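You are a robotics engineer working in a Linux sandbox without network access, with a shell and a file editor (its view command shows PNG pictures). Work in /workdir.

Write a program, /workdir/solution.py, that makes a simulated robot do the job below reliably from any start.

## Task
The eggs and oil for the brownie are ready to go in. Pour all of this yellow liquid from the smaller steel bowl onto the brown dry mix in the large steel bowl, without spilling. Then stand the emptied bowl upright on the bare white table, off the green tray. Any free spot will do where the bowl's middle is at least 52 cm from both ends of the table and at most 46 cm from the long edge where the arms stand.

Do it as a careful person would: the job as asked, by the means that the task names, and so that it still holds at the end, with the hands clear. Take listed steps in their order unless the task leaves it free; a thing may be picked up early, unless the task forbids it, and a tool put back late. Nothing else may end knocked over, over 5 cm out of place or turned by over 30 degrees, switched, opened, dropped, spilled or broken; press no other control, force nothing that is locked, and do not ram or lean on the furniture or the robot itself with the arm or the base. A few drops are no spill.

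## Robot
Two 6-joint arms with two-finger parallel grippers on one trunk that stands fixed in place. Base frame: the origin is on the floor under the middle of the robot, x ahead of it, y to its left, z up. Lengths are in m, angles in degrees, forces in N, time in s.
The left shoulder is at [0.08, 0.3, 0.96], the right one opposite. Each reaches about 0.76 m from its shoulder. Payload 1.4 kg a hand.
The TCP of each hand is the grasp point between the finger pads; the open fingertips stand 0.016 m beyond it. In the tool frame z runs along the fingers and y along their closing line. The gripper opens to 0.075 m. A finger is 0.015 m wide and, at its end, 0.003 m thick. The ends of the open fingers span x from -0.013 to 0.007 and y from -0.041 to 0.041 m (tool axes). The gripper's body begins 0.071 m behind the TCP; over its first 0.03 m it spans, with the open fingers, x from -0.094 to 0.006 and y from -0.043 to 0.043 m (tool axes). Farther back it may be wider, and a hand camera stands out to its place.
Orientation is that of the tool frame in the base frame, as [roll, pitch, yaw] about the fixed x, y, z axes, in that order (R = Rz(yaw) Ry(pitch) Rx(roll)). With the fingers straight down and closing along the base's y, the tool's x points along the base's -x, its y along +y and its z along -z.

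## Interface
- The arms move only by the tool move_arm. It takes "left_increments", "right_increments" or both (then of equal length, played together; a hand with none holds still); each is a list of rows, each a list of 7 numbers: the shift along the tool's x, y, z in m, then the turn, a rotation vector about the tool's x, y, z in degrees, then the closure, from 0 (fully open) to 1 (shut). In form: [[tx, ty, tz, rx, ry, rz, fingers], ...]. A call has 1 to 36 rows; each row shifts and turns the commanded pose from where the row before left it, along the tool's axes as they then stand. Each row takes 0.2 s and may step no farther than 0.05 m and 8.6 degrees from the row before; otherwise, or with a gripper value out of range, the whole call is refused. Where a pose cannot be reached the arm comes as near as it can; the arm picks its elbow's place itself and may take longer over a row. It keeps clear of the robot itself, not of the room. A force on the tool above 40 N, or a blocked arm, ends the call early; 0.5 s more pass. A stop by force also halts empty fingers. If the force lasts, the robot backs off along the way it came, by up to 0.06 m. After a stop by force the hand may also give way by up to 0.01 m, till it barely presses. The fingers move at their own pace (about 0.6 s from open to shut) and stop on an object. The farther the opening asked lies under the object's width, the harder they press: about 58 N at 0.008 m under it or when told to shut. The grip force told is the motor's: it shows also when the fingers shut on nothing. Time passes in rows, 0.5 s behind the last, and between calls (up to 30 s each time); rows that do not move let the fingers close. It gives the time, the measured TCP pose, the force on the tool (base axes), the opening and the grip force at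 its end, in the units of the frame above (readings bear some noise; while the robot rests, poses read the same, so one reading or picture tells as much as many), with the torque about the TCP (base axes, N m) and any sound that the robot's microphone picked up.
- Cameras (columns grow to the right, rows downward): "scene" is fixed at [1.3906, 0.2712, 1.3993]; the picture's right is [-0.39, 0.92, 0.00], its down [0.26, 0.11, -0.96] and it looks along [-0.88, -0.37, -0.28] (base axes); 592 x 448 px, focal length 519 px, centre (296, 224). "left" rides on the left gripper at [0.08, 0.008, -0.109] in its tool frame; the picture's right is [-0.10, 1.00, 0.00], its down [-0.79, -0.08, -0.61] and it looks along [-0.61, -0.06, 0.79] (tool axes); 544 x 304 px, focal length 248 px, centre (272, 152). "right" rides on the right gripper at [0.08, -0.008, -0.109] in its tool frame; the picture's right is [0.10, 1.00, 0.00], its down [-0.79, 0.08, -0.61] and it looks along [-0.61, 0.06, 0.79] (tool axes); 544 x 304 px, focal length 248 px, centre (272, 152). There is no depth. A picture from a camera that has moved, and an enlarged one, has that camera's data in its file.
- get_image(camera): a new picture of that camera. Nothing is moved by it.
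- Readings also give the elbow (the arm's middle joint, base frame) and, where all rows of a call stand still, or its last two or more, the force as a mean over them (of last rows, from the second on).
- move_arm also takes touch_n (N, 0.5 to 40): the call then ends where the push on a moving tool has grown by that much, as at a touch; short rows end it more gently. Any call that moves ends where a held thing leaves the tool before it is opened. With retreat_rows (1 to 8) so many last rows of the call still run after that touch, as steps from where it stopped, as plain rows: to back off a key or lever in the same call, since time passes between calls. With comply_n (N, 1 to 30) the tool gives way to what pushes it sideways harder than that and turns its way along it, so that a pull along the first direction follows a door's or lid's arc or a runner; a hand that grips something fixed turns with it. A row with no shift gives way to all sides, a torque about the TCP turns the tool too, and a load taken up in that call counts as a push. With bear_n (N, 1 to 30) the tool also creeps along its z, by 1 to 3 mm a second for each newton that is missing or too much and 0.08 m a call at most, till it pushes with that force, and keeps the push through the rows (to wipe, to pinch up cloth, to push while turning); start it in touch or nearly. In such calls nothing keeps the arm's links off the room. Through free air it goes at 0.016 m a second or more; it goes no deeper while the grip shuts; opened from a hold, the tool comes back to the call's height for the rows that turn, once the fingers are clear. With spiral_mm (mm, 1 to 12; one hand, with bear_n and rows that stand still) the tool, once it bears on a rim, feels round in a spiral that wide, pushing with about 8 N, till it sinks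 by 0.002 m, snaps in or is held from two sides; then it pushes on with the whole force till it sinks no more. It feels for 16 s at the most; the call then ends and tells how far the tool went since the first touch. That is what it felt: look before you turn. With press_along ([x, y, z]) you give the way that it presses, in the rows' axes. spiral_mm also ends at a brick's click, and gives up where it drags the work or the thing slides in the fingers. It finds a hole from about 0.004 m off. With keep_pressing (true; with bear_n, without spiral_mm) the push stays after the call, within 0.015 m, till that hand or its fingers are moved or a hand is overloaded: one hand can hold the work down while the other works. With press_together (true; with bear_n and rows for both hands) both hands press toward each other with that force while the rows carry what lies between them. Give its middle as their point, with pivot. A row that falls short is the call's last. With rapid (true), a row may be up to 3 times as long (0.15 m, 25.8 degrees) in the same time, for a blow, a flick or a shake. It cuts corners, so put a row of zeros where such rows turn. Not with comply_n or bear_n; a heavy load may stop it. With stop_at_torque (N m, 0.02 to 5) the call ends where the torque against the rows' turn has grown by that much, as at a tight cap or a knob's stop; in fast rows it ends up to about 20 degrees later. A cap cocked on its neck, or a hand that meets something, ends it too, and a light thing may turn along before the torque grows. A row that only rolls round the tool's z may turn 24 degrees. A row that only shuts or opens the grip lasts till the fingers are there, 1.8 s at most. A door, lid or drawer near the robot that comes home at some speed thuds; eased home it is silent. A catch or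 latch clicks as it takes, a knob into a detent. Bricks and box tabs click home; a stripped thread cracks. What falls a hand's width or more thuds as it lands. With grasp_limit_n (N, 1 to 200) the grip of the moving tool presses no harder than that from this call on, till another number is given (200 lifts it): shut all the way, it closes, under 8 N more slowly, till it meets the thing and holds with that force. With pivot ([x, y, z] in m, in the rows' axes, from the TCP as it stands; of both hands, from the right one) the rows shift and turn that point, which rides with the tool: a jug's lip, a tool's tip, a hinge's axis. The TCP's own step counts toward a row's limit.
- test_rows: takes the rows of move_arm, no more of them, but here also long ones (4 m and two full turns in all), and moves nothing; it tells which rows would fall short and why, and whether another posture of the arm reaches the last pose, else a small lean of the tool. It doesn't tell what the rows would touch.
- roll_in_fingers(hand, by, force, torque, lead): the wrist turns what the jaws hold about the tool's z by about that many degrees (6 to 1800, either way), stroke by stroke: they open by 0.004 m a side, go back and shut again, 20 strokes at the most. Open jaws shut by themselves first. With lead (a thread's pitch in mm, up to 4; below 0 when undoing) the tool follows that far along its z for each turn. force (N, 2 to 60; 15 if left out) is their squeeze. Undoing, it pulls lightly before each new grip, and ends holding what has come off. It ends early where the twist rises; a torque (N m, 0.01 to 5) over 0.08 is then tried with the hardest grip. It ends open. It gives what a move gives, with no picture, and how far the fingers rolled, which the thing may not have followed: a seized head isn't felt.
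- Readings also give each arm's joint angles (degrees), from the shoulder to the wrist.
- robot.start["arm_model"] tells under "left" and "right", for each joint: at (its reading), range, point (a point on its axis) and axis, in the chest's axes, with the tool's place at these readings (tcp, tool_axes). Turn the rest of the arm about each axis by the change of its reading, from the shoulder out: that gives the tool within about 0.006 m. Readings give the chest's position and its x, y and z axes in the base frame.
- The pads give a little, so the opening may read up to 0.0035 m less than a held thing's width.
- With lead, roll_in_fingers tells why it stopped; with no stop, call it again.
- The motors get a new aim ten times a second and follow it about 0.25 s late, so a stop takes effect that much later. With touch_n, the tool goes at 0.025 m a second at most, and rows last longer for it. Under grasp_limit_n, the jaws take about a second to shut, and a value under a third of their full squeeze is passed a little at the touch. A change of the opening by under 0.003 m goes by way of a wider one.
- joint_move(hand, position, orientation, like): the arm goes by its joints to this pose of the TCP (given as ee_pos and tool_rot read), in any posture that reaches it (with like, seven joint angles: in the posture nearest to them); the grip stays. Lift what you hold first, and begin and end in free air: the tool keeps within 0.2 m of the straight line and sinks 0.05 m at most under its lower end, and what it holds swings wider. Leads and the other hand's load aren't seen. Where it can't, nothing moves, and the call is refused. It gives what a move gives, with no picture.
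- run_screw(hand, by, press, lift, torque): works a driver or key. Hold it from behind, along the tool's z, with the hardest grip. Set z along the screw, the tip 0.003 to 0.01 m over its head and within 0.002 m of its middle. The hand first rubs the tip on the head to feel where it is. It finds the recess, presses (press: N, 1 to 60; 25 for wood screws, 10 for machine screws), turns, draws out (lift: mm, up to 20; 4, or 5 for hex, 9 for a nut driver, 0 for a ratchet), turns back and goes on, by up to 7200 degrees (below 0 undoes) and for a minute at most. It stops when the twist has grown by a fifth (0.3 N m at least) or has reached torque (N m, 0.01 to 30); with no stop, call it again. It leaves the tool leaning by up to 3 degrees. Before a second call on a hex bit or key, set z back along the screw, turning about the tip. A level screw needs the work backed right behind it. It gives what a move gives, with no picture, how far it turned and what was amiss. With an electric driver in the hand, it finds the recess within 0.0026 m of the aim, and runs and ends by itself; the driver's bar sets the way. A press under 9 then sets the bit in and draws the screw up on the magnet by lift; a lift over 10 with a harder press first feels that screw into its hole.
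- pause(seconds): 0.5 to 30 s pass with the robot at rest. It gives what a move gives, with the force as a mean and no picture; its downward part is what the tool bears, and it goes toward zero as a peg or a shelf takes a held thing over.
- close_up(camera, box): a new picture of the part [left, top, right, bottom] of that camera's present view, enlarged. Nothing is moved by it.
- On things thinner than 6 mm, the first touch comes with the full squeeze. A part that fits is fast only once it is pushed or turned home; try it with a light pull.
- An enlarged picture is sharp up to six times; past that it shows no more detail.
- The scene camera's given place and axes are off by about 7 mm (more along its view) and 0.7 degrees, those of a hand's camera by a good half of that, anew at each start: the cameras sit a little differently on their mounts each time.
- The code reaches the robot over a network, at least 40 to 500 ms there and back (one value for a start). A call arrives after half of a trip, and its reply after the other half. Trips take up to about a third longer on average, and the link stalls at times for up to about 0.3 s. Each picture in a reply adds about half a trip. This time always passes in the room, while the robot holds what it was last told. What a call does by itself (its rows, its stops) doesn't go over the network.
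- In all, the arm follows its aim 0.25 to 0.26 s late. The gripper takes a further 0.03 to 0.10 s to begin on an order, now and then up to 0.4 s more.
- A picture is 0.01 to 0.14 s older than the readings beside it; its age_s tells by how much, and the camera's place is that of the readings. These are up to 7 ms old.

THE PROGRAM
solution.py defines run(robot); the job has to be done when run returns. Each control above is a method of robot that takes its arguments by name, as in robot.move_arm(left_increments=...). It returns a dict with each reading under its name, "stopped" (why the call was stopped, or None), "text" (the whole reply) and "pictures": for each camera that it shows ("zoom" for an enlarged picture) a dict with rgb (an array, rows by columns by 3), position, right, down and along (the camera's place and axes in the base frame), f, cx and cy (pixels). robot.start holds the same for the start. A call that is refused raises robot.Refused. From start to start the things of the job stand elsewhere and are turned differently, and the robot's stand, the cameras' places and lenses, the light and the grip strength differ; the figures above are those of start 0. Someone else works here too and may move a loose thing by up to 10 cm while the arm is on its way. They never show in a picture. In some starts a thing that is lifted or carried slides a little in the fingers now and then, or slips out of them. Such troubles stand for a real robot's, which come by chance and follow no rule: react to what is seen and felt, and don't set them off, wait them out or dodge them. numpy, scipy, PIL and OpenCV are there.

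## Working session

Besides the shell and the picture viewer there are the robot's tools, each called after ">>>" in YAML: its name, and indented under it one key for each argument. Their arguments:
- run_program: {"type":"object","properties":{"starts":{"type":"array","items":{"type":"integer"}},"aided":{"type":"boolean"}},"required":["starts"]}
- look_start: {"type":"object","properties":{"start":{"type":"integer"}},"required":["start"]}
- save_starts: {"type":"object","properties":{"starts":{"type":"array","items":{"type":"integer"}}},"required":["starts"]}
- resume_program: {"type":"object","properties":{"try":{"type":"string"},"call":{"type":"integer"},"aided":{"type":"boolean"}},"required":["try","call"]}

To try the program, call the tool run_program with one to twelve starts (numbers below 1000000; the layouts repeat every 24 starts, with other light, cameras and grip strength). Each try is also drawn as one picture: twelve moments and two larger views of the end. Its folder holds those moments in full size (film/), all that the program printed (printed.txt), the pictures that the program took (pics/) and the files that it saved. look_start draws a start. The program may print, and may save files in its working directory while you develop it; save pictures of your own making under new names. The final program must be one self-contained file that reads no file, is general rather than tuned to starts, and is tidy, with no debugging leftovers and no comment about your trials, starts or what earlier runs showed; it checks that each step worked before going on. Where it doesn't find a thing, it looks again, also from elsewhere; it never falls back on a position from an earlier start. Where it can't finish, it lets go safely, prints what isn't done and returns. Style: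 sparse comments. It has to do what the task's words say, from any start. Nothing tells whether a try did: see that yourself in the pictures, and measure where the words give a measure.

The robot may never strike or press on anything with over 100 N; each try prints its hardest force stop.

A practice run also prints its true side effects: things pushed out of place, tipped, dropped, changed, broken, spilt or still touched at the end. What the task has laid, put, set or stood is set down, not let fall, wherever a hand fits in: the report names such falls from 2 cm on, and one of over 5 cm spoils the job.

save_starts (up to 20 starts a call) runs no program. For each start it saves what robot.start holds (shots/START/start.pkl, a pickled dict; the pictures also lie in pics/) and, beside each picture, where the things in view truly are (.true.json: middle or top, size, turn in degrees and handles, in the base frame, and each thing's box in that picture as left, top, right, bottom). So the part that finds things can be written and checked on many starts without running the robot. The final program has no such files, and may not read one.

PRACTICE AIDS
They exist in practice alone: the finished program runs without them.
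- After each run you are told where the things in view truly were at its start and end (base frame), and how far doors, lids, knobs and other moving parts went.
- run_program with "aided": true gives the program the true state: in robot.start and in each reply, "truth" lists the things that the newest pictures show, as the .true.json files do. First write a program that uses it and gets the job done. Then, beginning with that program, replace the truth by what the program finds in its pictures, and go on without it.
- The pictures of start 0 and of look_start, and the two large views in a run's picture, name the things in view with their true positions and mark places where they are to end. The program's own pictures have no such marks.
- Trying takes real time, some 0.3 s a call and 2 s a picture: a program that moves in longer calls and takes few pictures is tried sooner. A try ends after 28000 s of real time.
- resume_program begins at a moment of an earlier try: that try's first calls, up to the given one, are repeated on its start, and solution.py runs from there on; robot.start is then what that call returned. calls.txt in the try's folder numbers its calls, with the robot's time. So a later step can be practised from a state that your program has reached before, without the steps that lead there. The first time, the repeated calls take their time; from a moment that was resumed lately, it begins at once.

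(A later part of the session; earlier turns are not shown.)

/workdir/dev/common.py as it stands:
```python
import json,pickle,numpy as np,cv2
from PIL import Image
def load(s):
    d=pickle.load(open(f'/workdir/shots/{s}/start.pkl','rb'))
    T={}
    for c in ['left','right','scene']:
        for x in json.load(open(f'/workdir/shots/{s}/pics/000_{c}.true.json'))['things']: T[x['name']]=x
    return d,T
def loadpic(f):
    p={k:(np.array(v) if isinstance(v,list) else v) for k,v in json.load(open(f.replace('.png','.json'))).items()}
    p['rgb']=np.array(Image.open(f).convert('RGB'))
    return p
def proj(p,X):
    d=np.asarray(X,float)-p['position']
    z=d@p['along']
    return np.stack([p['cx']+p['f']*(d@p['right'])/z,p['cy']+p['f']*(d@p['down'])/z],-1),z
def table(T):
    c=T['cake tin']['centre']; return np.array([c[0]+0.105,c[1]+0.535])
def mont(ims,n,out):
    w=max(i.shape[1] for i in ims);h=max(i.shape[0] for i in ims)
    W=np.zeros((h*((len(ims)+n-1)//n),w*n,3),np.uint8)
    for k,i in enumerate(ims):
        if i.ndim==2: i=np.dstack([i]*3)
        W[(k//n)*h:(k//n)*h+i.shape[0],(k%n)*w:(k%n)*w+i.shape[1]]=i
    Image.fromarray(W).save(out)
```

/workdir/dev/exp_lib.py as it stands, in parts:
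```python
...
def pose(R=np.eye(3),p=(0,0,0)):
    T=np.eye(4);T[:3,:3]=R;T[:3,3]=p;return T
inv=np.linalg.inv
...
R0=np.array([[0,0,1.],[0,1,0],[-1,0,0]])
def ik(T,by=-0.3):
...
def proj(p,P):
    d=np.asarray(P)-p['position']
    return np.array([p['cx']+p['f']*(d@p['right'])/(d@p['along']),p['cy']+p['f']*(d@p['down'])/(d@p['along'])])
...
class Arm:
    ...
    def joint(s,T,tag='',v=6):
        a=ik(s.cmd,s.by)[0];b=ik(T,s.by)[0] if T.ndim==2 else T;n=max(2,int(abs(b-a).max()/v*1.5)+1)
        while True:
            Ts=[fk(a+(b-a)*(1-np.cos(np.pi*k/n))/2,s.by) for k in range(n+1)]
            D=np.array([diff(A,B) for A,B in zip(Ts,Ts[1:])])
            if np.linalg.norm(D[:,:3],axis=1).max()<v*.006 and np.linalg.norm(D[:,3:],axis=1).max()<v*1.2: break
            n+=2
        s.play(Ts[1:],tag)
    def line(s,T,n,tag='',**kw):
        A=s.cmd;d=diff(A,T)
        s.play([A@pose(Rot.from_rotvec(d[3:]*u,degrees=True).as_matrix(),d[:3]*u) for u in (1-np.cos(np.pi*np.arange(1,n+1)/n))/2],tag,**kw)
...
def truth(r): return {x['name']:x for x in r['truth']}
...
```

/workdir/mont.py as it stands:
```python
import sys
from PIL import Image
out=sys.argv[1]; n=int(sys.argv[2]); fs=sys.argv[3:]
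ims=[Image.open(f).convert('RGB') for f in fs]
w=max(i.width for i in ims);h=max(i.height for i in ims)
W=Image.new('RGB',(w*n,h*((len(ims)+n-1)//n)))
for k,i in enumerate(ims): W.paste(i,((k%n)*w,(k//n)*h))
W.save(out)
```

>>> run_program:
  starts: [0]
  aided: true

```text
start 0: the program ran to its end; ended at 86 s after 52 calls; force stops 0; side effects: none; picture: runs/004_start0/film.png
truly, at the start (base frame, m): small mixing bowl middle [0.5, -0.161, 0.95], turned 90.0 degrees; large mixing bowl middle [0.54, 0.084, 0.961], turned 90.0 degrees; white table top [0.57, -0.05, 0.9], turned 90.0 degrees; hazelnut dish middle [0.47, 0.445, 0.923], turned 90.0 degrees; cocoa tin middle [0.39, 0.55, 0.963], turned 75.0 degrees; cake tin middle [0.465, -0.585, 0.937], turned 90.0 degrees; fork middle [0.592, 0.143, 0.98], turned -111.0 degrees; silicone spatula middle [0.465, -0.745, 0.906], turned -178.0 degrees; small hanging ring middle [0.421, -0.099, 0.965], turned to 90.0 degrees (shut 8.0, open 100.0); serving tray middle [0.537, -0.028, 0.915], turned 90.0 degrees; cereal bowl middle [0.648, -0.497, 0.931], turned 90.0 degrees; spoon middle [0.515, 0.65, 0.909], turned 98.0 degrees
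truly, at the end (base frame, m): small mixing bowl middle [0.375, -0.361, 0.946], turned 32.0 degrees; large mixing bowl middle [0.544, 0.12, 0.961], turned 93.0 degrees; white table top [0.57, -0.05, 0.9], turned 90.0 degrees; small hanging ring middle [0.386, -0.257, 0.961], turned to 78.4 degrees (shut 8.0, open 100.0); fork middle [0.591, 0.182, 0.979], turned -108.0 degrees; large hanging ring middle [0.658, 0.025, 0.991], turned to 35.1 degrees (shut 8.0, open 100.0); cake tin middle [0.465, -0.585, 0.937], turned 90.0 degrees; serving tray middle [0.543, 0.008, 0.915], turned 92.0 degrees; hazelnut dish middle [0.47, 0.445, 0.923], turned 90.0 degrees; split ring middle [0.671, 0.022, 0.972], turned to 0.0 degrees (shut -70.0, open 70.0); silicone spatula middle [0.465, -0.745, 0.906], turned -178.0 degrees
truly, parts that move: small hanging ring turns from 8 (shut) to 100 (open) degrees: 90 at the start, 8 to 90 on the way, 78.4 at the end; large hanging ring turns from 8 (shut) to 100 (open) degrees: 33.2 at the start, 33.2 to 35.1 on the way, 35.1 at the end; split ring turns from -70 (shut) to 70 (open) degrees: 0 at the start, 0 to 0 on the way, 0 at the end
 [-2.9  4.5 -3.6] F [-2.1, 0.5, -2.8] [-0.29, 0.02, -0.01] w 0.0097 58.1 None ["right joints allow a turn about the tool's z of: [80.0, 0.0]"] []
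     ([0.625, -0.01, 1.072], 114.0, 9) exp [ 0.6301 -0.0153  1.062 ] 5.4
carry t 71.2 err [-51.9  -1.1 -10.5] [-0.2  4.7 -1.8] F [0.4, 1.2, -0.9] [-0.06, 0.16, 0.06] w 0.0097 57.6 None ["right joints allow a turn about the tool's z of: [30.0, -230.0]"] []
     ([0.351, -0.355, 1.064], 36.0, 9) exp [ 0.3561 -0.364   1.0781] 4.7
low t 74.0 err [-46.7  -2.2   3.8] [ 0.2  0.6 -3.1] F [1.0, 0.9, 2.6] [-0.01, 0.05, 0.09] w 0.0097 58.3 None ["right joints allow a turn about the tool's z of: [30.0, -230.0]"] []
     ([0.361, -0.359, 0.951], 33.0, 7) exp [ 0.3637 -0.3671  0.9689] 0.6
low t 75.8 err [-45.5  -1.4   6. ] [ 0.4 -0.3 -3.4] F [0.8, -0.2, 2.5] [0.05, 0.05, 0.12] w 0.0097 58.1 None ["right joints allow a turn about the tool's z of: [30.0, -230.0]"] []
     ([0.363, -0.36, 0.95], 33.0, 6) exp [ 0.3654 -0.3666  0.9666] 0.5
low t 77.1 err [-42.6  -1.4   9.1] [ 0.4 -1.2 -3.6] F [0.4, 0.5, 3.5] [-0.02, -0.01, 0.06] w 0.0097 58.6 None ["right joints allow a turn about the tool's z of: [30.0, -230.0]"] []
     ([0.366, -0.36, 0.95], 33.0, 5) exp [ 0.3687 -0.367   0.9651] 1.3
low t 78.5 err [-41.1  -1.5  12.3] [ 0.4 -2.3 -3.8] F [1.8, 1.0, 4.5] [0.0, -0.11, 0.16] w 0.0097 58.5 None ["right joints allow a turn about the tool's z of: [30.0, -230.0]"] []
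     ([0.369, -0.36, 0.949], 32.0, 4) exp [ 0.3707 -0.3674  0.9641] 2.3
low t 79.9 err [-39.1  -2.9  14.9] [ 0.4 -3.4 -4.1] F [-0.3, 2.1, 4.3] [-0.06, -0.19, 0.07] w 0.0097 58.3 None ["right joints allow a turn about the tool's z of: [30.0, -230.0]"] []
     ([0.372, -0.361, 0.948], 32.0, 3) exp [ 0.3732 -0.3693  0.9624] 3.4
low t 81.2 err [-36.   -2.7  18.4] [ 0.4 -4.4 -4.1] F [-0.1, 0.6, 4.0] [-0.05, -0.19, 0.13] w 0.0097 57.8 None ["right joints allow a turn about the tool's z of: [30.0, -230.0]"] []
     ([0.376, -0.362, 0.947], 32.0, 2) exp [ 0.3766 -0.3692  0.9616] 4.4
open t 83.2 err [-44.3  -1.9   3.8] [ 0.1 -0.4 -3.8] F [0.4, -1.0, 0.4] [0.03, -0.07, 0.0] w 0.0524 0.1 None ["right joints allow a turn about the tool's z of: [30.0, -230.0]"] []
     ([0.375, -0.361, 0.946], 32.0, 0) exp [ 0.3667 -0.3678  0.9404] 0.4
out t 85.6 err [-47.1  -0.3   1.1] [-0.2  0.5 -3.8] F [1.2, 1.5, -2.5] [-0.02, -0.12, -0.04] w 0.0524 0.0 None ["right joints allow a turn about the tool's z of: [30.0, -250.0]"] []
     ([0.375, -0.361, 0.946], 32.0, 0) exp [ 0.3172 -0.3747  1.011 ] 0.5
```

```bash
cd /workdir; sed 's/\["[a-z]* joints allow[^"]*"\]//' runs/004_start0/printed.txt | head -42; ls runs/004_start0/pics | grep png | tr '\n' ' '; cd runs/004_start0/pics; python3 /workdir/mont.py /tmp/a.png 3 $(ls *.png | grep -v ^000 | head -9)
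```

```text
look [-29.0711  -7.9759  89.1023  50.4495  22.6869  88.709 ] 29.290950370052514
left t 6.1 err [-0.2  0.1 -5.3] [-0.1  1.3  0.3] F [0.6, -0.3, -1.0] [-0.02, 0.06, -0.02] w 0.075 0.0 None  []
(array([  2.3462,  -7.0519, 131.528 ,  -1.6637,   2.5854,  42.6868]), np.float64(43.47200859253135))
hi t 10.7 err [-0.2 -1.6 -0.5] [-0.5  0.6 -0.2] F [3.0, -2.2, 2.3] [0.0, 0.04, 0.06] w 0.075 0.0 None  []
pre t 12.9 err [ 0.5 -1.4 -1.7] [-0.4  0.5 -0. ] F [2.6, -1.3, 2.5] [0.0, 0.05, 0.02] w 0.075 0.1 None  []
down t 16.0 err [-1.1 -0.4  3.9] [-0.3 -0.2  0.1] F [0.0, -1.4, 2.9] [0.0, 0.03, 0.07] w 0.075 0.1 None  []
     ([0.5, -0.161, 0.95], 90.0, 0) exp [ 0.4988 -0.1615  0.9536] 0.3
close t 19.2 err [-0.  -0.8  3.3] [ 0.8 -0.3 -0.9] F [0.6, 0.6, 1.2] [0.1, 0.21, -0.1] w 0.0103 57.9 None  []
     ([0.497, -0.157, 0.951], 93.0, 2) exp [ 0.5014 -0.162   0.9547] 0.9
lift t 21.9 err [ -6.3   2.8 -17.5] [ 0.1  2.9 -0.2] F [0.4, 2.0, -4.5] [0.01, -0.13, -0.15] w 0.0101 57.9 None  []
     ([0.488, -0.164, 0.953], 94.0, 4) exp [ 0.4926 -0.1683  0.9609] 2.9
lift t 24.7 err [-18.2  -8.2 -44.2] [-3.5  9.5 -0.2] F [-5.6, 0.1, -11.7] [-0.44, 0.13, 0.05] w 0.0101 57.4 None  []
     ([0.473, -0.183, 1.027], 93.0, 14) exp [ 0.4768 -0.1813  1.0452] 10.1
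(array([[ 15.1891,  54.4763,  13.7608,  55.187 ,  10.6528,  37.3969],
       [ 20.5868,  34.8103,  50.7758,  18.639 ,  -3.2088,  19.2617],
       [ 28.5134,  20.2095,  85.4822, -22.5412, -12.6136,  -4.7592],
       [ 39.6316,  17.9406, 107.8416, -68.6652, -10.3199, -42.9019]]), array([-14.186 ,  13.3423,  48.8999,  19.3348]))
over t 29.5 err [-23.4 -68.8 -51.3] [-8.6  6.7 -9.1] F [3.0, -4.1, -1.9] [-0.51, 0.2, -0.14] w 0.01 58.3 None ['right hand out of reach, approached as far as the arm can: row 16 (row 16: the arm is stretched; short by 0.013 m and 1.0 degrees)', "right joints allow a turn about the tool's z of: [80.0, 0.0]"] []
     ([0.658, -0.064, 1.047], 105.0, 14) exp [ 0.6478 -0.0604  1.0276] 10.9
tilt 40 t 32.3 err [-20.8 -42.2 -24.5] [-3.4  3.5 -6.5] F [9.9, 0.6, 2.3] [-0.23, 0.38, 0.01] w 0.01 57.8 None  []
     ([0.659, -0.046, 1.077], 98.0, 46) exp [ 0.6488 -0.0361  1.0854] 39.2
tilt 50 t 35.8 err [-22.2 -35.9 -20.9] [-3.1  3.3 -5.5] F [3.9, -0.3, 0.4] [-0.21, 0.28, -0.02] w 0.0099 58.4 None  []
     ([0.65, -0.036, 1.091], 92.0, 55) exp [ 0.6388 -0.0259  1.0939] 49.1
tilt 60 t 39.4 err [-21.1 -25.6 -24.8] [-2.7  3.9 -4.1] F [5.3, 2.1, -0.7] [-0.13, 0.2, -0.01] w 0.0097 58.1 None  []
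     ([0.64, -0.019, 1.101], 86.0, 64) exp [ 0.6277 -0.0094  1.1002] 58.2
tilt 70 t 43.0 err [-19.6 -19.5 -34.7] [-3.3  5.7 -3.6] F [5.1, 1.0, -0.6] [-0.17, 0.21, 0.04] w 0.0097 57.9 None  []
     ([0.627, -0.007, 1.107], 77.0, 73) exp [0.6146 0.0029 1.1033] 67.1
tilt 80 t 46.5 err [-15.9 -16.5 -38.4] [-4.   6.  -3.9] F [5.3, 2.1, -0.7] [-0.16, 0.3, 0.03] w 0.0097 57.9 None  []
     ([0.616, 0.002, 1.119], 62.0, 83) exp [0.6039 0.0128 1.1108] 77.1
tilt 90 t 50.0 err [-15.8 -14.1 -26.6] [-3.2  4.8 -4.1] F [1.0, 1.2, 0.3] [-0.06, 0.29, 0.03] w 0.0097 58.6 None  []
     ([0.601, 0.013, 1.147], 45.0, 94) exp [0.5896 0.0246 1.1337] 87.7
tilt 100 t 53.6 err [-13.6 -14.2 -22.2] [-2.5  4.6 -4.2] F [0.9, -1.1, -1.2] [-0.06, 0.33, -0.05] w 0.0097 58.4 None  []
     ([0.582, 0.018, 1.155], 33.0, 100) exp [0.5752 0.0346 1.145 ] 97.4
back t 65.5 err [-34.2 -28.  -26.2] [-2.9  4.5 -3.6] F [-2.1, 0.5, -2.8] [-0.29, 0.02, -0.01] w 0.0097 58.1 None  []
     ([0.625, -0.01, 1.072], 114.0, 9) exp [ 0.6301 -0.0153  1.062 ] 5.4
carry t 71.2 err [-51.9  -1.1 -10.5] [-0.2  4.7 -1.8] F [0.4, 1.2, -0.9] [-0.06, 0.16, 0.06] w 0.0097 57.6 None  []
     ([0.351, -0.355, 1.064], 36.0, 9) exp [ 0.3561 -0.364   1.0781] 4.7
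low t 74.0 err [-46.7  -2.2   3.8] [ 0.2  0.6 -3.1] F [1.0, 0.9, 2.6] [-0.01, 0.05, 0.09] w 0.0097 58.3 None  []
     ([0.361, -0.359, 0.951], 33.0, 7) exp [ 0.3637 -0.3671  0.9689] 0.6
low t 75.8 err [-45.5  -1.4   6. ] [ 0.4 -0.3 -3.4] F [0.8, -0.2, 2.5] [0.05, 0.05, 0.12] w 0.0097 58.1 None  []
     ([0.363, -0.36, 0.95], 33.0, 6) exp [ 0.3654 -0.3666  0.9666] 0.5
low t 77.1 err [-42.6  -1.4   9.1] [ 0.4 -1.2 -3.6] F [0.4, 0.5, 3.5] [-0.02, -0.01, 0.06] w 0.0097 58.6 None  []
000_left.png 000_right.png 000_scene.png 004_right.png 007_right.png 008_zoom.png 010_right.png 011_zoom.png 014_right.png 015_zoom.png 019_right.png 020_zoom.png 024_left.png 025_zoom.png 027_left.png 028_zoom.png 031_left.png 032_zoom.png 034_left.png 035_zoom.png 038_left.png 039_zoom.png 041_left.png 042_zoom.png 045_left.png 046_zoom.png 049_left.png 050_right.png 056_right.png 
```

View /tmp/a.png

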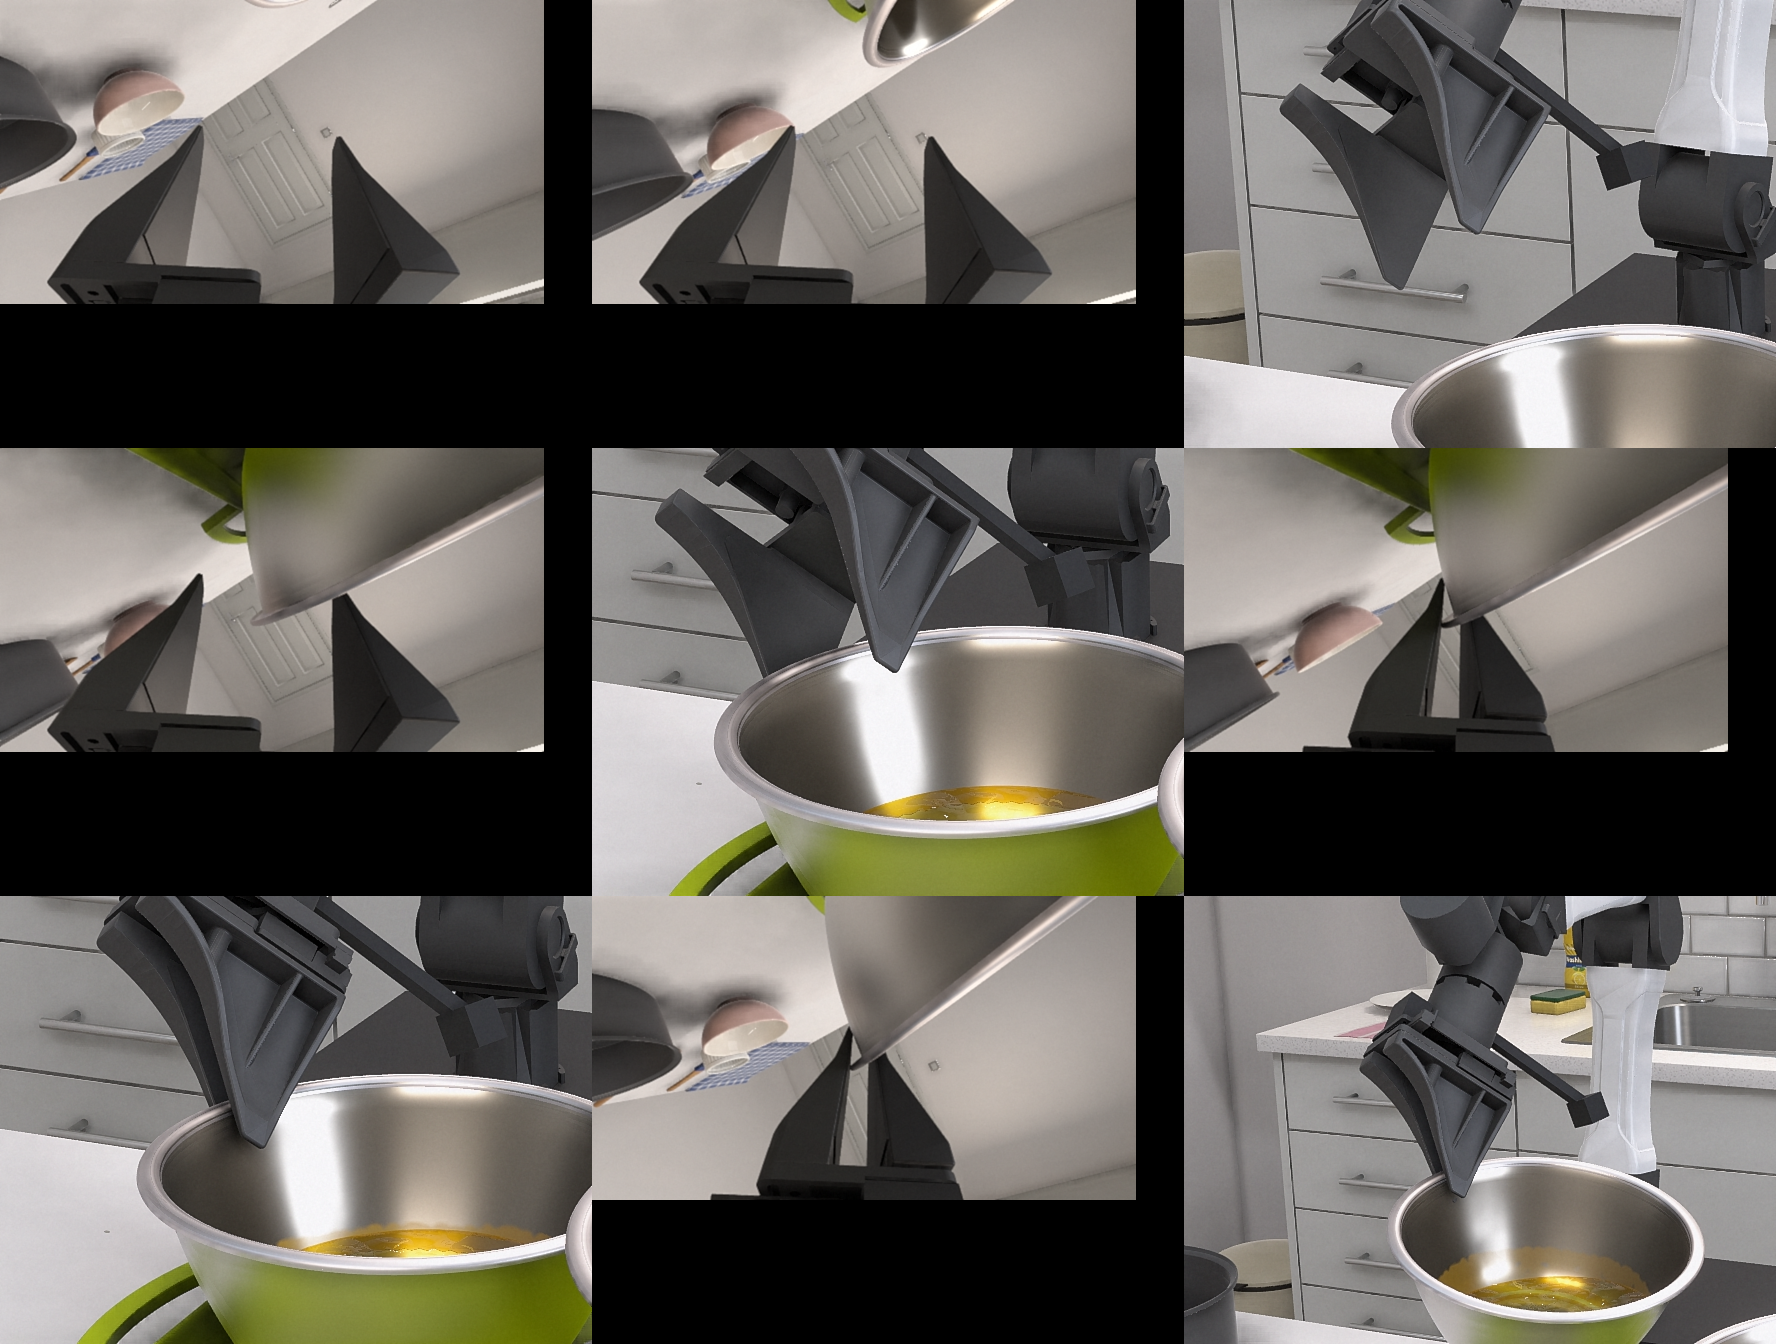

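```bash
cd /workdir/runs/004_start0/pics; python3 /workdir/mont.py /tmp/a.png 3 0[234]*_left.png 050_right.png;  python3 /workdir/mont.py /tmp/b.png 3 028_zoom.png 035_zoom.png 046_zoom.png
```

```text
(no output)
```

View /tmp/a.png

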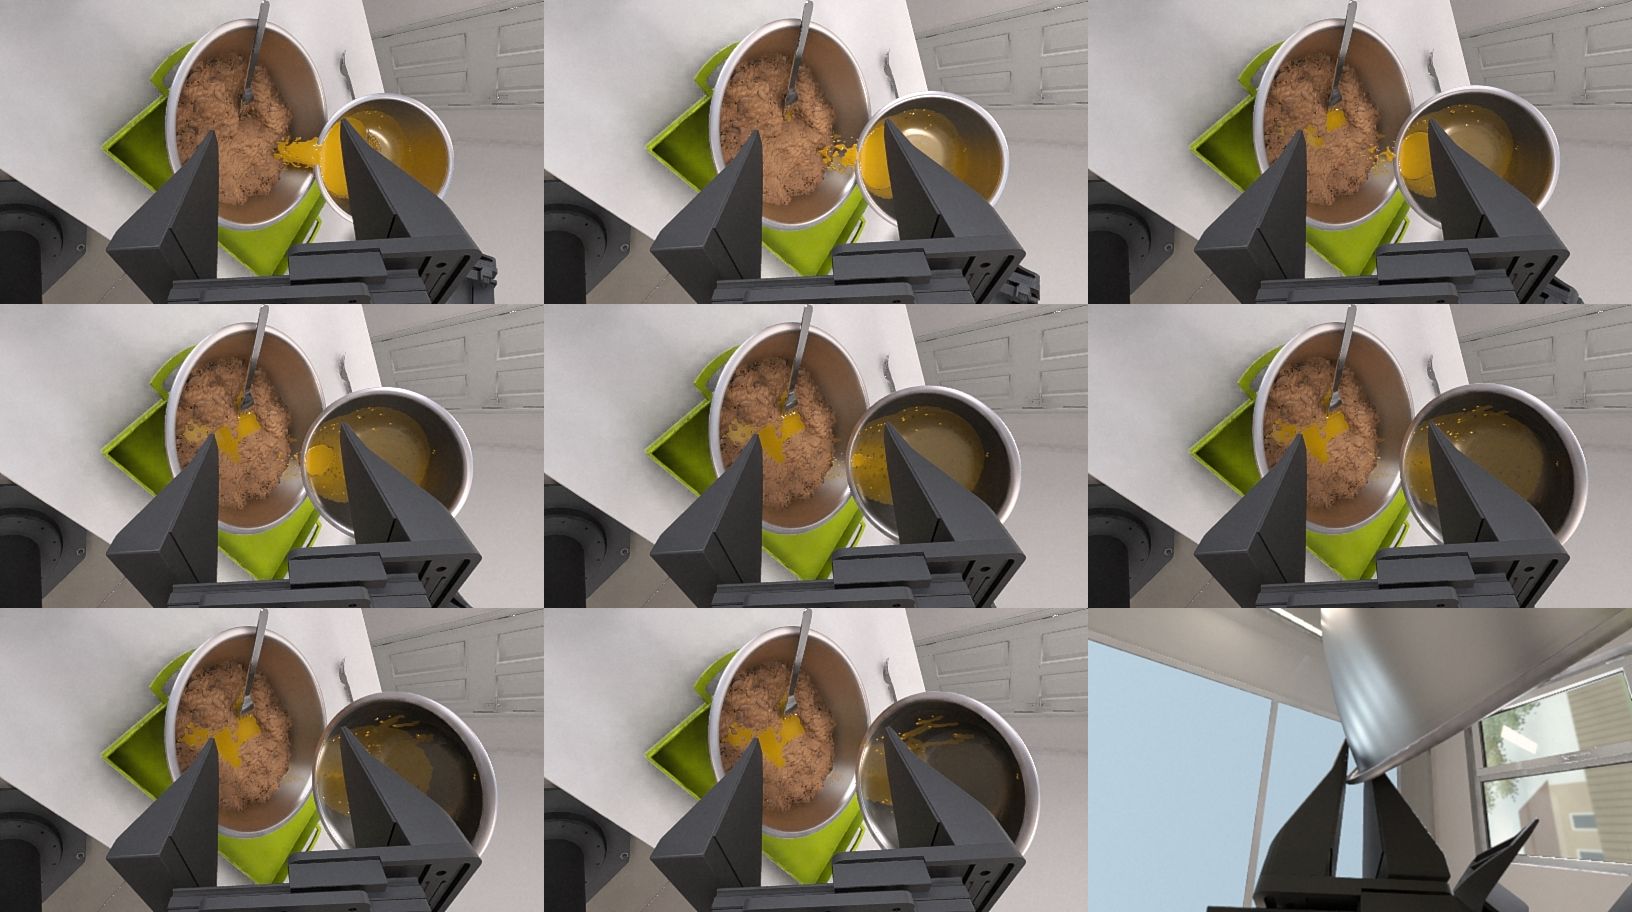

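View /tmp/b.png

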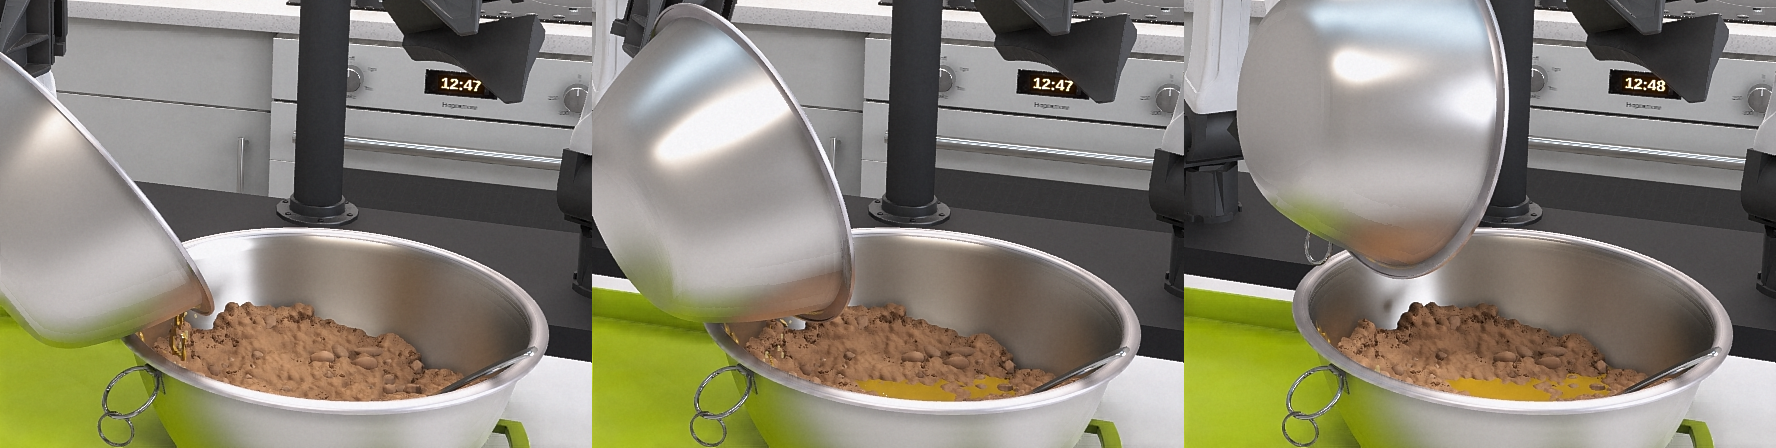

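```bash
cd /workdir/dev; cat > viewsearch.py <<'E'
from common import *
from exp_lib import *
from common import proj
def spin(axis,deg,p):
    deg=np.asarray(deg,float);T=np.zeros(deg.shape+(4,4));c,s=np.cos(np.radians(deg)),np.sin(np.radians(deg))
    i,j=(axis+1)%3,(axis+2)%3
    T[...,axis,axis]=1;T[...,3,3]=1;T[...,i,i]=c;T[...,j,j]=c;T[...,j,i]=s;T[...,i,j]=-s;T[...,:3,3]=p
    return T
def fkv(q,by):
    return spin(2,q[...,0],[.06,by,.96])@spin(1,q[...,1],[.02,0,0])@spin(1,q[...,2]-90,[0,0,.264])@spin(1,q[...,3],[.245,0,.06])@spin(2,q[...,4],[.074,0,0])@spin(0,q[...,5],[0,0,0])@pose(R0,[.1663,0,-.044])
def mount(sg):
    al=np.array([-.61,-.06*sg,.79]);ri=np.array([-.1*sg,1,0]);al/=np.linalg.norm(al);ri-=al*(ri@al);ri/=np.linalg.norm(ri)
    return pose(np.c_[ri,np.cross(al,ri),al],[.08,.008*sg,-.109])
def vis(C,P):
    d=np.einsum('nij,nki->nkj',C[:,:3,:3],P[None]-C[:,None,:3,3]);z=np.maximum(d[...,2],1e-3)
    u,v=248*d[...,0]/z,248*d[...,1]/z
    m=np.minimum(np.minimum(272-abs(u),152-abs(v)),np.maximum((abs(u)-(v+30)*.85)*.76,abs(u)-125))
    return np.clip(m/15,0,1)
if __name__=='__main__':
  rng=np.random.default_rng(0)
  a=np.arange(10)*np.pi/5;circ=np.c_[np.cos(a),np.sin(a),0*a]
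  for sg in(-1,1):
   for s in (0,22,17):
    d,T=load(s);t=table(T);S=np.array(T['small mixing bowl']['centre'])+[0,0,.046];L=S+[.04,.245,.023]
    zone=np.array([t[0]-.15,(S[1]-.2 if sg<0 else L[1]+.27),.9])
    groups=[(S+.11*circ,1),(L+.14*circ,1),(np.r_[zone+.15*circ,zone+.07*circ],3),(np.array([[t[0]+x,t[1]+sg*.93,.9] for x in(-.25,-.1,.1,.3)]),1)]
    def sc(q):
        Tt=fkv(q,.3*sg);C=Tt@mount(sg)
        v=np.array([vis(C,P).mean(1)*w for P,w in groups])
        return v.sum(0)-2*np.linalg.norm(C[:,:2,3]-zone[:2],axis=1)-10*np.maximum(0,1.2-Tt[:,2,3]),v,C,Tt
    lo=np.array([-90,-50,40,-80,-70,-110]);hi=np.array([90,50,150,80,70,110])
    for k in range(2):
        q=rng.uniform(lo,hi,(60000,6));b=q[sc(q)[0].argmax()]
        for w in(10,5,3,2):
            q=np.clip(b+rng.normal(0,w,(3000,6)),lo,hi);q[0]=b;v=sc(q);i=v[0].argmax();b=q[i]
        print(sg,s,b.round(),v[0][i].round(2),v[1][:,i].round(2),v[2][i,:3,3].round(2),v[2][i,:3,2].round(2),v[3][i,:3,3].round(2))
E
python3 viewsearch.py
```

```text
-1 0 [ 23. -38.  90.  80.  -2.  66.] 4.25 [0.94 0.4  3.   0.75] [ 0.09 -0.17  1.23] [ 0.94 -0.21 -0.28] [ 0.21 -0.2   1.19]
-1 0 [  58.  -44.  102.   80.  -42. -110.] 4.53 [0.98 1.   2.99 0.  ] [ 0.21 -0.3   1.33] [ 0.33  0.31 -0.89] [ 0.25 -0.26  1.21]
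-1 22 [  49.  -45.  110.   73.  -50. -109.] 4.43 [1. 1. 3. 0.] [ 0.2  -0.31  1.32] [ 0.47  0.17 -0.87] [ 0.27 -0.29  1.2 ]
-1 22 [  63.  -10.   98.   78.  -70. -105.] 4.81 [0.9  1.   2.99 0.75] [ 0.26 -0.12  1.31] [ 0.48 -0.26 -0.84] [ 0.33 -0.15  1.2 ]
-1 17 [  53.  -20.   87.   67.  -35. -110.] 4.6 [0.97 1.   3.   0.  ] [ 0.29 -0.21  1.35] [ 0.3   0.4  -0.87] [ 0.33 -0.16  1.24]
-1 17 [  51.  -16.   77.   76.  -33. -110.] 4.62 [1.   1.   2.98 0.  ] [ 0.29 -0.22  1.37] [ 0.26  0.39 -0.88] [ 0.33 -0.17  1.25]
1 0 [-48. -33.  91.  80.  36. 110.] 4.61 [1. 1. 3. 0.] [0.24 0.29 1.36] [ 0.32 -0.32 -0.89] [0.28 0.25 1.24]
1 0 [-57. -38. 104.  75.  46. 102.] 4.56 [1.   1.   2.99 0.  ] [0.22 0.29 1.33] [ 0.4  -0.32 -0.86] [0.27 0.25 1.21]
1 22 [-58. -24.  94.  65.  38. 101.] 4.68 [1. 1. 3. 0.] [0.26 0.22 1.33] [ 0.33 -0.47 -0.82] [0.31 0.16 1.22]
1 22 [-64. -15.  82.  77.  45.  90.] 4.66 [1. 1. 3. 0.] [0.25 0.2  1.35] [ 0.35 -0.42 -0.84] [0.3  0.14 1.23]
1 17 [-66.   1.  89.  80.  70. 110.] 5.02 [1.   0.99 3.   0.99] [0.27 0.05 1.31] [ 0.46  0.33 -0.82] [0.34 0.1  1.2 ]
1 17 [-32. -19.  92.  71.  45. 110.] 4.49 [1. 1. 3. 0.] [0.3  0.29 1.34] [ 0.38 -0.04 -0.92] [0.36 0.29 1.22]
```

```bash
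cd /workdir/dev; python3 - <<'E'
from viewsearch import *
a=np.array([0,4.8,87.4,87.6,0,0.]);
for b in ([0,-35,85,80,0,0],[0,-45,95,80,0,0]):
  print(np.array([fkv(a+(np.array(b)-a)*u,.3)[:3,3] for u in np.linspace(0,1,6)]).T[[0,2]])
E
sed -n '/^def spin/,/^    return np.clip/p' viewsearch.py > exp_view.py
cat >> exp_view.py <<'E'
def viewpose(sg,groups,near,wn=2):
    rng=np.random.default_rng(0);M=mount(sg);mid=np.mean([P.mean(0) for P,w in groups],0)
    def sc(x):
        a=mid+x[:,3:6]-x[:,:3];a/=np.linalg.norm(a,axis=1)[:,None];r=np.cross(a,Y);r/=np.linalg.norm(r,axis=1)[:,None]
        C=spin(2,0*x[:,6],x[:,:3]);C[:,:3,:3]=np.stack([r,np.cross(a,r),a],-1);C=C@spin(2,x[:,6],0)
        T=C@inv(M);q,m=ik(T,.3*sg)
        v=np.array([vis(C,P).mean(1)*w for P,w in groups])
        return v.sum(0)-wn*np.linalg.norm(x[:,:2]-near[:2],axis=1)-20*np.maximum(0,1.19-T[:,2,3])-.2*np.maximum(0,8-m)-20*np.maximum(0,.02-sg*T[:,1,3]),v,q
    x=np.r_[.25,.25*sg,1.32,0,0,0,0];sd=np.r_[.08,.15,.06,.1,.1,0,150]
    for k,n in((1,15000),(.4,3000),(.2,2000),(.1,2000),(.04,2000)):
        xs=x+rng.normal(size=(n,7))*sd*k*np.r_[np.ones(6),1 if k==1 else .3];xs[0]=x;v=sc(xs);i=v[0].argmax();x=xs[i]
    print('view',x[:3],v[0][i],v[1][:,i],v[2][i].round())
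    return v[2][i]
E
cat > exp2.py <<'E'
def run(robot):
    T=truth(robot.start);S=np.array(T['small mixing bowl']['centre'])+[0,0,.046];L=np.array(T['large mixing bowl']['centre'])+[0,0,.058]
    t=np.array(T['cake tin']['centre'][:2])+[.105,.535]
    log={'truth':T,'start':robot.start,'views':[]}
    p=robot.start['pictures']['scene'];an=np.arange(10)*np.pi/5;circ=np.c_[np.cos(an),np.sin(an),0*an]
    uv=np.array([proj(p,P) for P in np.r_[S+.15*circ,L+.18*circ]]);lo,hi=uv.min(0),uv.max(0)
    log['zoom']=robot.close_up(camera='scene',box=[*lo,*hi])['pictures']['zoom']
    arms=[Arm(robot,'right'),Arm(robot,'left')]
    for a in arms:
        if a.cmd[2,3]<1: a.line(pose(p=[-.02,0,1.02-a.cmd[2,3]])@a.cmd,8,'up')
        a.grip=1
        a.joint(np.array([ik(a.cmd,a.by)[0][0],-45,95,80,0,0.]),'home')
    for a,sg in zip(arms,(-1,1)):
        zone=np.array([.45,(S[1]-.2 if sg<0 else L[1]+.27),.9])
        rims=[(S+.11*circ,1),(L+.14*circ,1)]
        for groups,near,wn in ((rims+[(np.array([[x,t[1]+sg*1.0,.9] for x in(.5,.65,.8,.95)]),1.5)],np.array([.3,sg*.3]),1),(rims+[(np.r_[zone+.17*circ,zone+.08*circ],3)],zone,2)):
            a.joint(viewpose(sg,groups,near,wn),'view')
            r=robot.get_image(camera=a.side)
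            log['views'].append((a.side,{k:v for k,v in a.last.items() if k!='pictures'},a.cmd,r['pictures'][a.side],truth(r)))
    log['scene2']=robot.get_image(camera='scene')['pictures']['scene']
    pickle.dump(log,open('log.pkl','wb'))
E
cat exp_lib.py exp_view.py exp2.py > ../solution.py
```

```text
[[0.3061 0.3016 0.2922 0.2778 0.2582 0.2335]
 [1.0332 1.0656 1.0984 1.1309 1.1622 1.1915]]
[[0.3061 0.2924 0.2743 0.2522 0.2267 0.1982]
 [1.0332 1.0649 1.0942 1.1205 1.1432 1.162 ]]
```

>>> run_program:
  starts: [3,22]
  aided: true

```text
start 3: the program ran to its end; ended at 48 s after 17 calls; force stops 0; side effects: none; picture: runs/005_start3/film.png
truly, at the start (base frame, m): small mixing bowl middle [0.442, -0.161, 0.95], turned 90.0 degrees; large mixing bowl middle [0.482, 0.084, 0.961], turned 90.0 degrees; white table top [0.62, -0.05, 0.9], turned 90.0 degrees; hazelnut dish middle [0.52, 0.445, 0.923], turned 90.0 degrees; fork middle [0.534, 0.143, 0.98], turned -111.0 degrees; cake tin middle [0.515, -0.585, 0.937], turned 90.0 degrees; lid middle [0.44, 0.55, 1.02], turned 75.0 degrees; serving tray middle [0.479, -0.028, 0.915], turned 90.0 degrees; silicone spatula middle [0.515, -0.745, 0.906], turned -178.0 degrees; cereal bowl middle [0.698, -0.497, 0.931], turned 90.0 degrees
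truly, at the end (base frame, m): small mixing bowl middle [0.442, -0.161, 0.95], turned 90.0 degrees; large mixing bowl middle [0.482, 0.084, 0.961], turned 90.0 degrees; white table top [0.62, -0.05, 0.9], turned 90.0 degrees; small hanging ring middle [0.363, -0.099, 0.965], turned to 90.0 degrees (shut 8.0, open 100.0); fork middle [0.534, 0.143, 0.98], turned -111.0 degrees; serving tray middle [0.479, -0.028, 0.915], turned 90.0 degrees; large hanging ring middle [0.592, -0.017, 0.992], turned to 33.2 degrees (shut 8.0, open 100.0); split ring middle [0.606, -0.021, 0.973], turned to 0.0 degrees (shut -70.0, open 70.0)
truly, parts that move: split ring turns from -70 (shut) to 70 (open) degrees: 0 at the start, 0 to 0 on the way, 0 at the end; large hanging ring turns from 8 (shut) to 100 (open) degrees: 33.2 at the start, 33.2 to 33.2 on the way, 33.2 at the end; small hanging ring turns from 8 (shut) to 100 (open) degrees: 90 at the start, 90 to 90 on the way, 90 at the end
up t 2.3 err [ 0.   2.8 -4.9] [ 0.2  0.8 -0. ] F [-0.7, 0.4, -3.6] [-0.03, -0.07, 0.01] w 0.075 0.0 None ["right joints allow a turn about the tool's z of: [140.0, -100.0]"] []
home t 5.3 err [ 0.8  0.  -3.6] [ 0.2  1.1 -0.4] F [-0.6, -3.5, -2.3] [0.03, 0.08, 0.03] w 0.0 39.6 None ["right joints allow a turn about the tool's z of: [50.0, -40.0]"] []
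up t 7.6 err [-0.1 -0.5 -3.6] [ 0.   0.9 -0.2] F [-0.1, 1.0, -3.7] [-0.03, -0.06, -0.07] w 0.075 0.0 None ["left joints allow a turn about the tool's z of: [120.0, -120.0]"] []
home t 10.6 err [ 0.3 -0.8 -3.5] [0.1 1.  0. ] F [1.2, 2.1, -1.1] [0.02, 0.09, -0.08] w 0.0 44.2 None ["left joints allow a turn about the tool's z of: [50.0, -50.0]"] []
view [ 0.1674 -0.3828  1.3377] 2.832925804186684 [1.     0.4892 1.5   ] [-75. -34. 110.  79.  77. 108.]
view t 18.6 err [ 1.4 -3.2  1.7] [-4.3 -0.5 -0.2] F [4.5, -0.6, 1.0] [-0.53, -0.04, -0.05] w 0.0 40.4 None ["right joints allow a turn about the tool's z of: [10.0, -250.0]"] []
view t 19.4 err [ 1.1 -3.8  1.8] [-5.1 -0.8 -0.1] F [4.4, -0.3, -0.4] [-0.6, -0.06, -0.06] w 0.0 40.2 None ["right joints allow a turn about the tool's z of: [10.0, -250.0]"] []
view [ 0.2346 -0.2418  1.3349] 4.307650278207543 [0.8 1.  3. ] [  59.  -33.  102.   70.  -47. -110.]
view t 27.8 err [-2.5  1.2 -3.4] [ 0.7  1.  -0.3] F [-0.5, -1.1, -0.5] [0.09, 0.03, -0.02] w 0.0 40.0 None ["right joints allow a turn about the tool's z of: [130.0, -140.0]"] []
view t 35.6 err [ 0.6  0.5 -2.5] [ 0.4  0.5 -0.1] F [2.2, -3.8, -3.5] [0.14, 0.01, 0.03] w 0.0 40.1 None ["right joints allow a turn about the tool's z of: [250.0, 0.0]"] []
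view t 36.5 err [ 1.   0.7 -2.6] [ 0.4  0.5 -0.1] F [1.7, -1.9, -3.2] [0.13, 0.01, 0.04] w 0.0 40.2 None ["right joints allow a turn about the tool's z of: [250.0, 0.0]"] []
view [0.1753 0.2645 1.3774] 2.570371136116813 [0.5 0.7 1.5] [-63. -37. 101.  80.  74. 110.]
view t 44.6 err [  5.1 -10.4  10.6] [-10.5  -4.8  -0.1] F [10.5, 4.2, -4.2] [-1.28, -0.64, -0.06] w 0.0 43.5 None ["left joints allow a turn about the tool's z of: [10.0, -260.0]"] []
view [0.2643 0.1819 1.3579] 4.393672560038611 [1.  0.9 3. ] [-61. -18.  86.  78.  45. 109.]
view t 47.2 err [-2.5  5.7 -3.7] [0.4 0.2 1.1] F [-1.7, -1.5, -1.0] [0.03, 0.01, 0.09] w 0.0 43.6 None ["left joints allow a turn about the tool's z of: [0.0, -240.0]"] []

start 22: the program ran to its end; ended at 45 s after 14 calls; force stops 0; side effects: none; picture: runs/005_start22/film.png
truly, at the start (base frame, m): small mixing bowl middle [0.532, -0.298, 0.95], turned 90.0 degrees; large mixing bowl middle [0.572, -0.053, 0.961], turned 90.0 degrees; hazelnut dish middle [0.47, 0.445, 0.923], turned 90.0 degrees; lid middle [0.39, 0.55, 1.02], turned 75.0 degrees; cocoa tin middle [0.39, 0.55, 0.963], turned 75.0 degrees; cake tin middle [0.465, -0.585, 0.937], turned 90.0 degrees; silicone spatula middle [0.465, -0.745, 0.906], turned -178.0 degrees; cereal bowl middle [0.648, -0.497, 0.931], turned 90.0 degrees; fork middle [0.624, 0.006, 0.98], turned -111.0 degrees
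truly, at the end (base frame, m): small mixing bowl middle [0.532, -0.298, 0.95], turned 90.0 degrees; large mixing bowl middle [0.572, -0.053, 0.961], turned 90.0 degrees; small hanging ring middle [0.453, -0.236, 0.965], turned to 90.0 degrees (shut 8.0, open 100.0); serving tray middle [0.569, -0.165, 0.915], turned 90.0 degrees
truly, parts that move: small hanging ring turns from 8 (shut) to 100 (open) degrees: 90 at the start, 90 to 90 on the way, 90 at the end
home t 3.7 err [-1.   0.6 -0.8] [ 0.1  0.4 -0.3] F [1.6, 2.2, 0.6] [-0.01, 0.05, -0.05] w 0.0 40.0 None ["right joints allow a turn about the tool's z of: [40.0, -40.0]"] []
home t 6.9 err [ 0.6 -0.3 -1.3] [ 0.2  0.6 -0.2] F [0.9, 0.4, 1.9] [-0.02, 0.06, -0.03] w 0.0 40.4 None ["left joints allow a turn about the tool's z of: [40.0, -40.0]"] []
view [ 0.1756 -0.4298  1.3439] 3.120176087076384 [1.  0.8 1.5] [-78. -26. 104.  77.  75. 110.]
view t 15.1 err [ 0.8  0.4 -1.7] [-0.5  0.3 -0.1] F [0.3, -0.3, 0.1] [-0.04, 0.01, -0.05] w 0.0 40.5 None ["right joints allow a turn about the tool's z of: [0.0, -250.0]"] []
view [ 0.2151 -0.2826  1.3195] 4.359957955944771 [0.9976 1.     2.9997] [  53.  -40.  110.   75.  -54. -110.]
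view t 23.6 err [0.  0.4 1. ] [ 0.4 -0.  -0.2] F [1.2, -0.3, 0.8] [0.06, 0.01, -0.04] w 0.0 40.7 None ["right joints allow a turn about the tool's z of: [120.0, -140.0]"] []
view t 31.5 err [ 0.9  0.3 -1.5] [ 0.4  0.2 -0.3] F [0.5, -1.2, -0.6] [0.02, 0.04, 0.04] w 0.0 40.5 None ["right joints allow a turn about the tool's z of: [260.0, 0.0]"] []
view t 32.8 err [ 0.5  1.5 -1. ] [0.3 0.2 0.1] F [1.0, -1.0, -0.1] [0.03, 0.01, 0.02] w 0.0 40.5 None ["right joints allow a turn about the tool's z of: [260.0, 0.0]"] []
view [0.1989 0.1779 1.394 ] 2.8224016028858947 [0.4809 1.     1.5   ] [-67. -20.  90.  80.  78. 108.]
view t 41.1 err [ 3.  -5.4  3.1] [-5.3 -1.7 -0.2] F [3.7, -0.3, 0.0] [-0.66, -0.22, -0.03] w 0.0 40.4 None ["left joints allow a turn about the tool's z of: [10.0, -240.0]"] []
view [0.2485 0.2016 1.3956] 4.572378883229098 [1.     0.9765 3.    ] [-63. -20.  77.  76.  39. 110.]
view t 44.3 err [-1.3  3.6 -6.8] [1. 1. 1.] F [-1.3, -0.4, -2.9] [0.03, 0.07, 0.05] w 0.0 40.0 None ["left joints allow a turn about the tool's z of: [0.0, -240.0]"] []
```

```bash
cd /workdir/runs; python3 /workdir/mont.py /tmp/a.png 3 $(ls 005_start3/pics/*[lr][ei]*t.png | grep -v /000) $(ls 005_start22/pics/*t.png | grep -v /000); ls 005_start3/film; python3 - <<'E'
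import pickle
l=pickle.load(open('005_start3/log.pkl','rb'))
for v in l['views']: print(v[1][v[0]+'_joint angles'],v[1][v[0]+'_ee_pos'])
E
python3 /workdir/mont.py /tmp/b.png 3 005_start3/film/04* 005_start3/film/10* 005_start22/film/10*
```

```text
00_0s.png
01_5s.png
02_5s.png
03_11s.png
04_19s.png
05_28s.png
06_28s.png
07_36s.png
08_45s.png
09_47s.png
10_47s.png
11_48s.png
[-75.3, -34.4, 0.0, 110.0, 74.3, 13.5, 106.9] [0.2615, -0.392, 1.2411]
[58.6, -33.1, 0.0, 102.4, 69.6, 136.3, -109.5] [0.2912, -0.2072, 1.2135]
[62.9, -36.4, 0.0, 100.8, 69.3, 163.7, -108.5] [0.27, 0.2659, 1.287]
[61.2, -18.4, 0.0, 86.7, 79.1, 135.7, -107.6] [0.3053, 0.1613, 1.2287]
```

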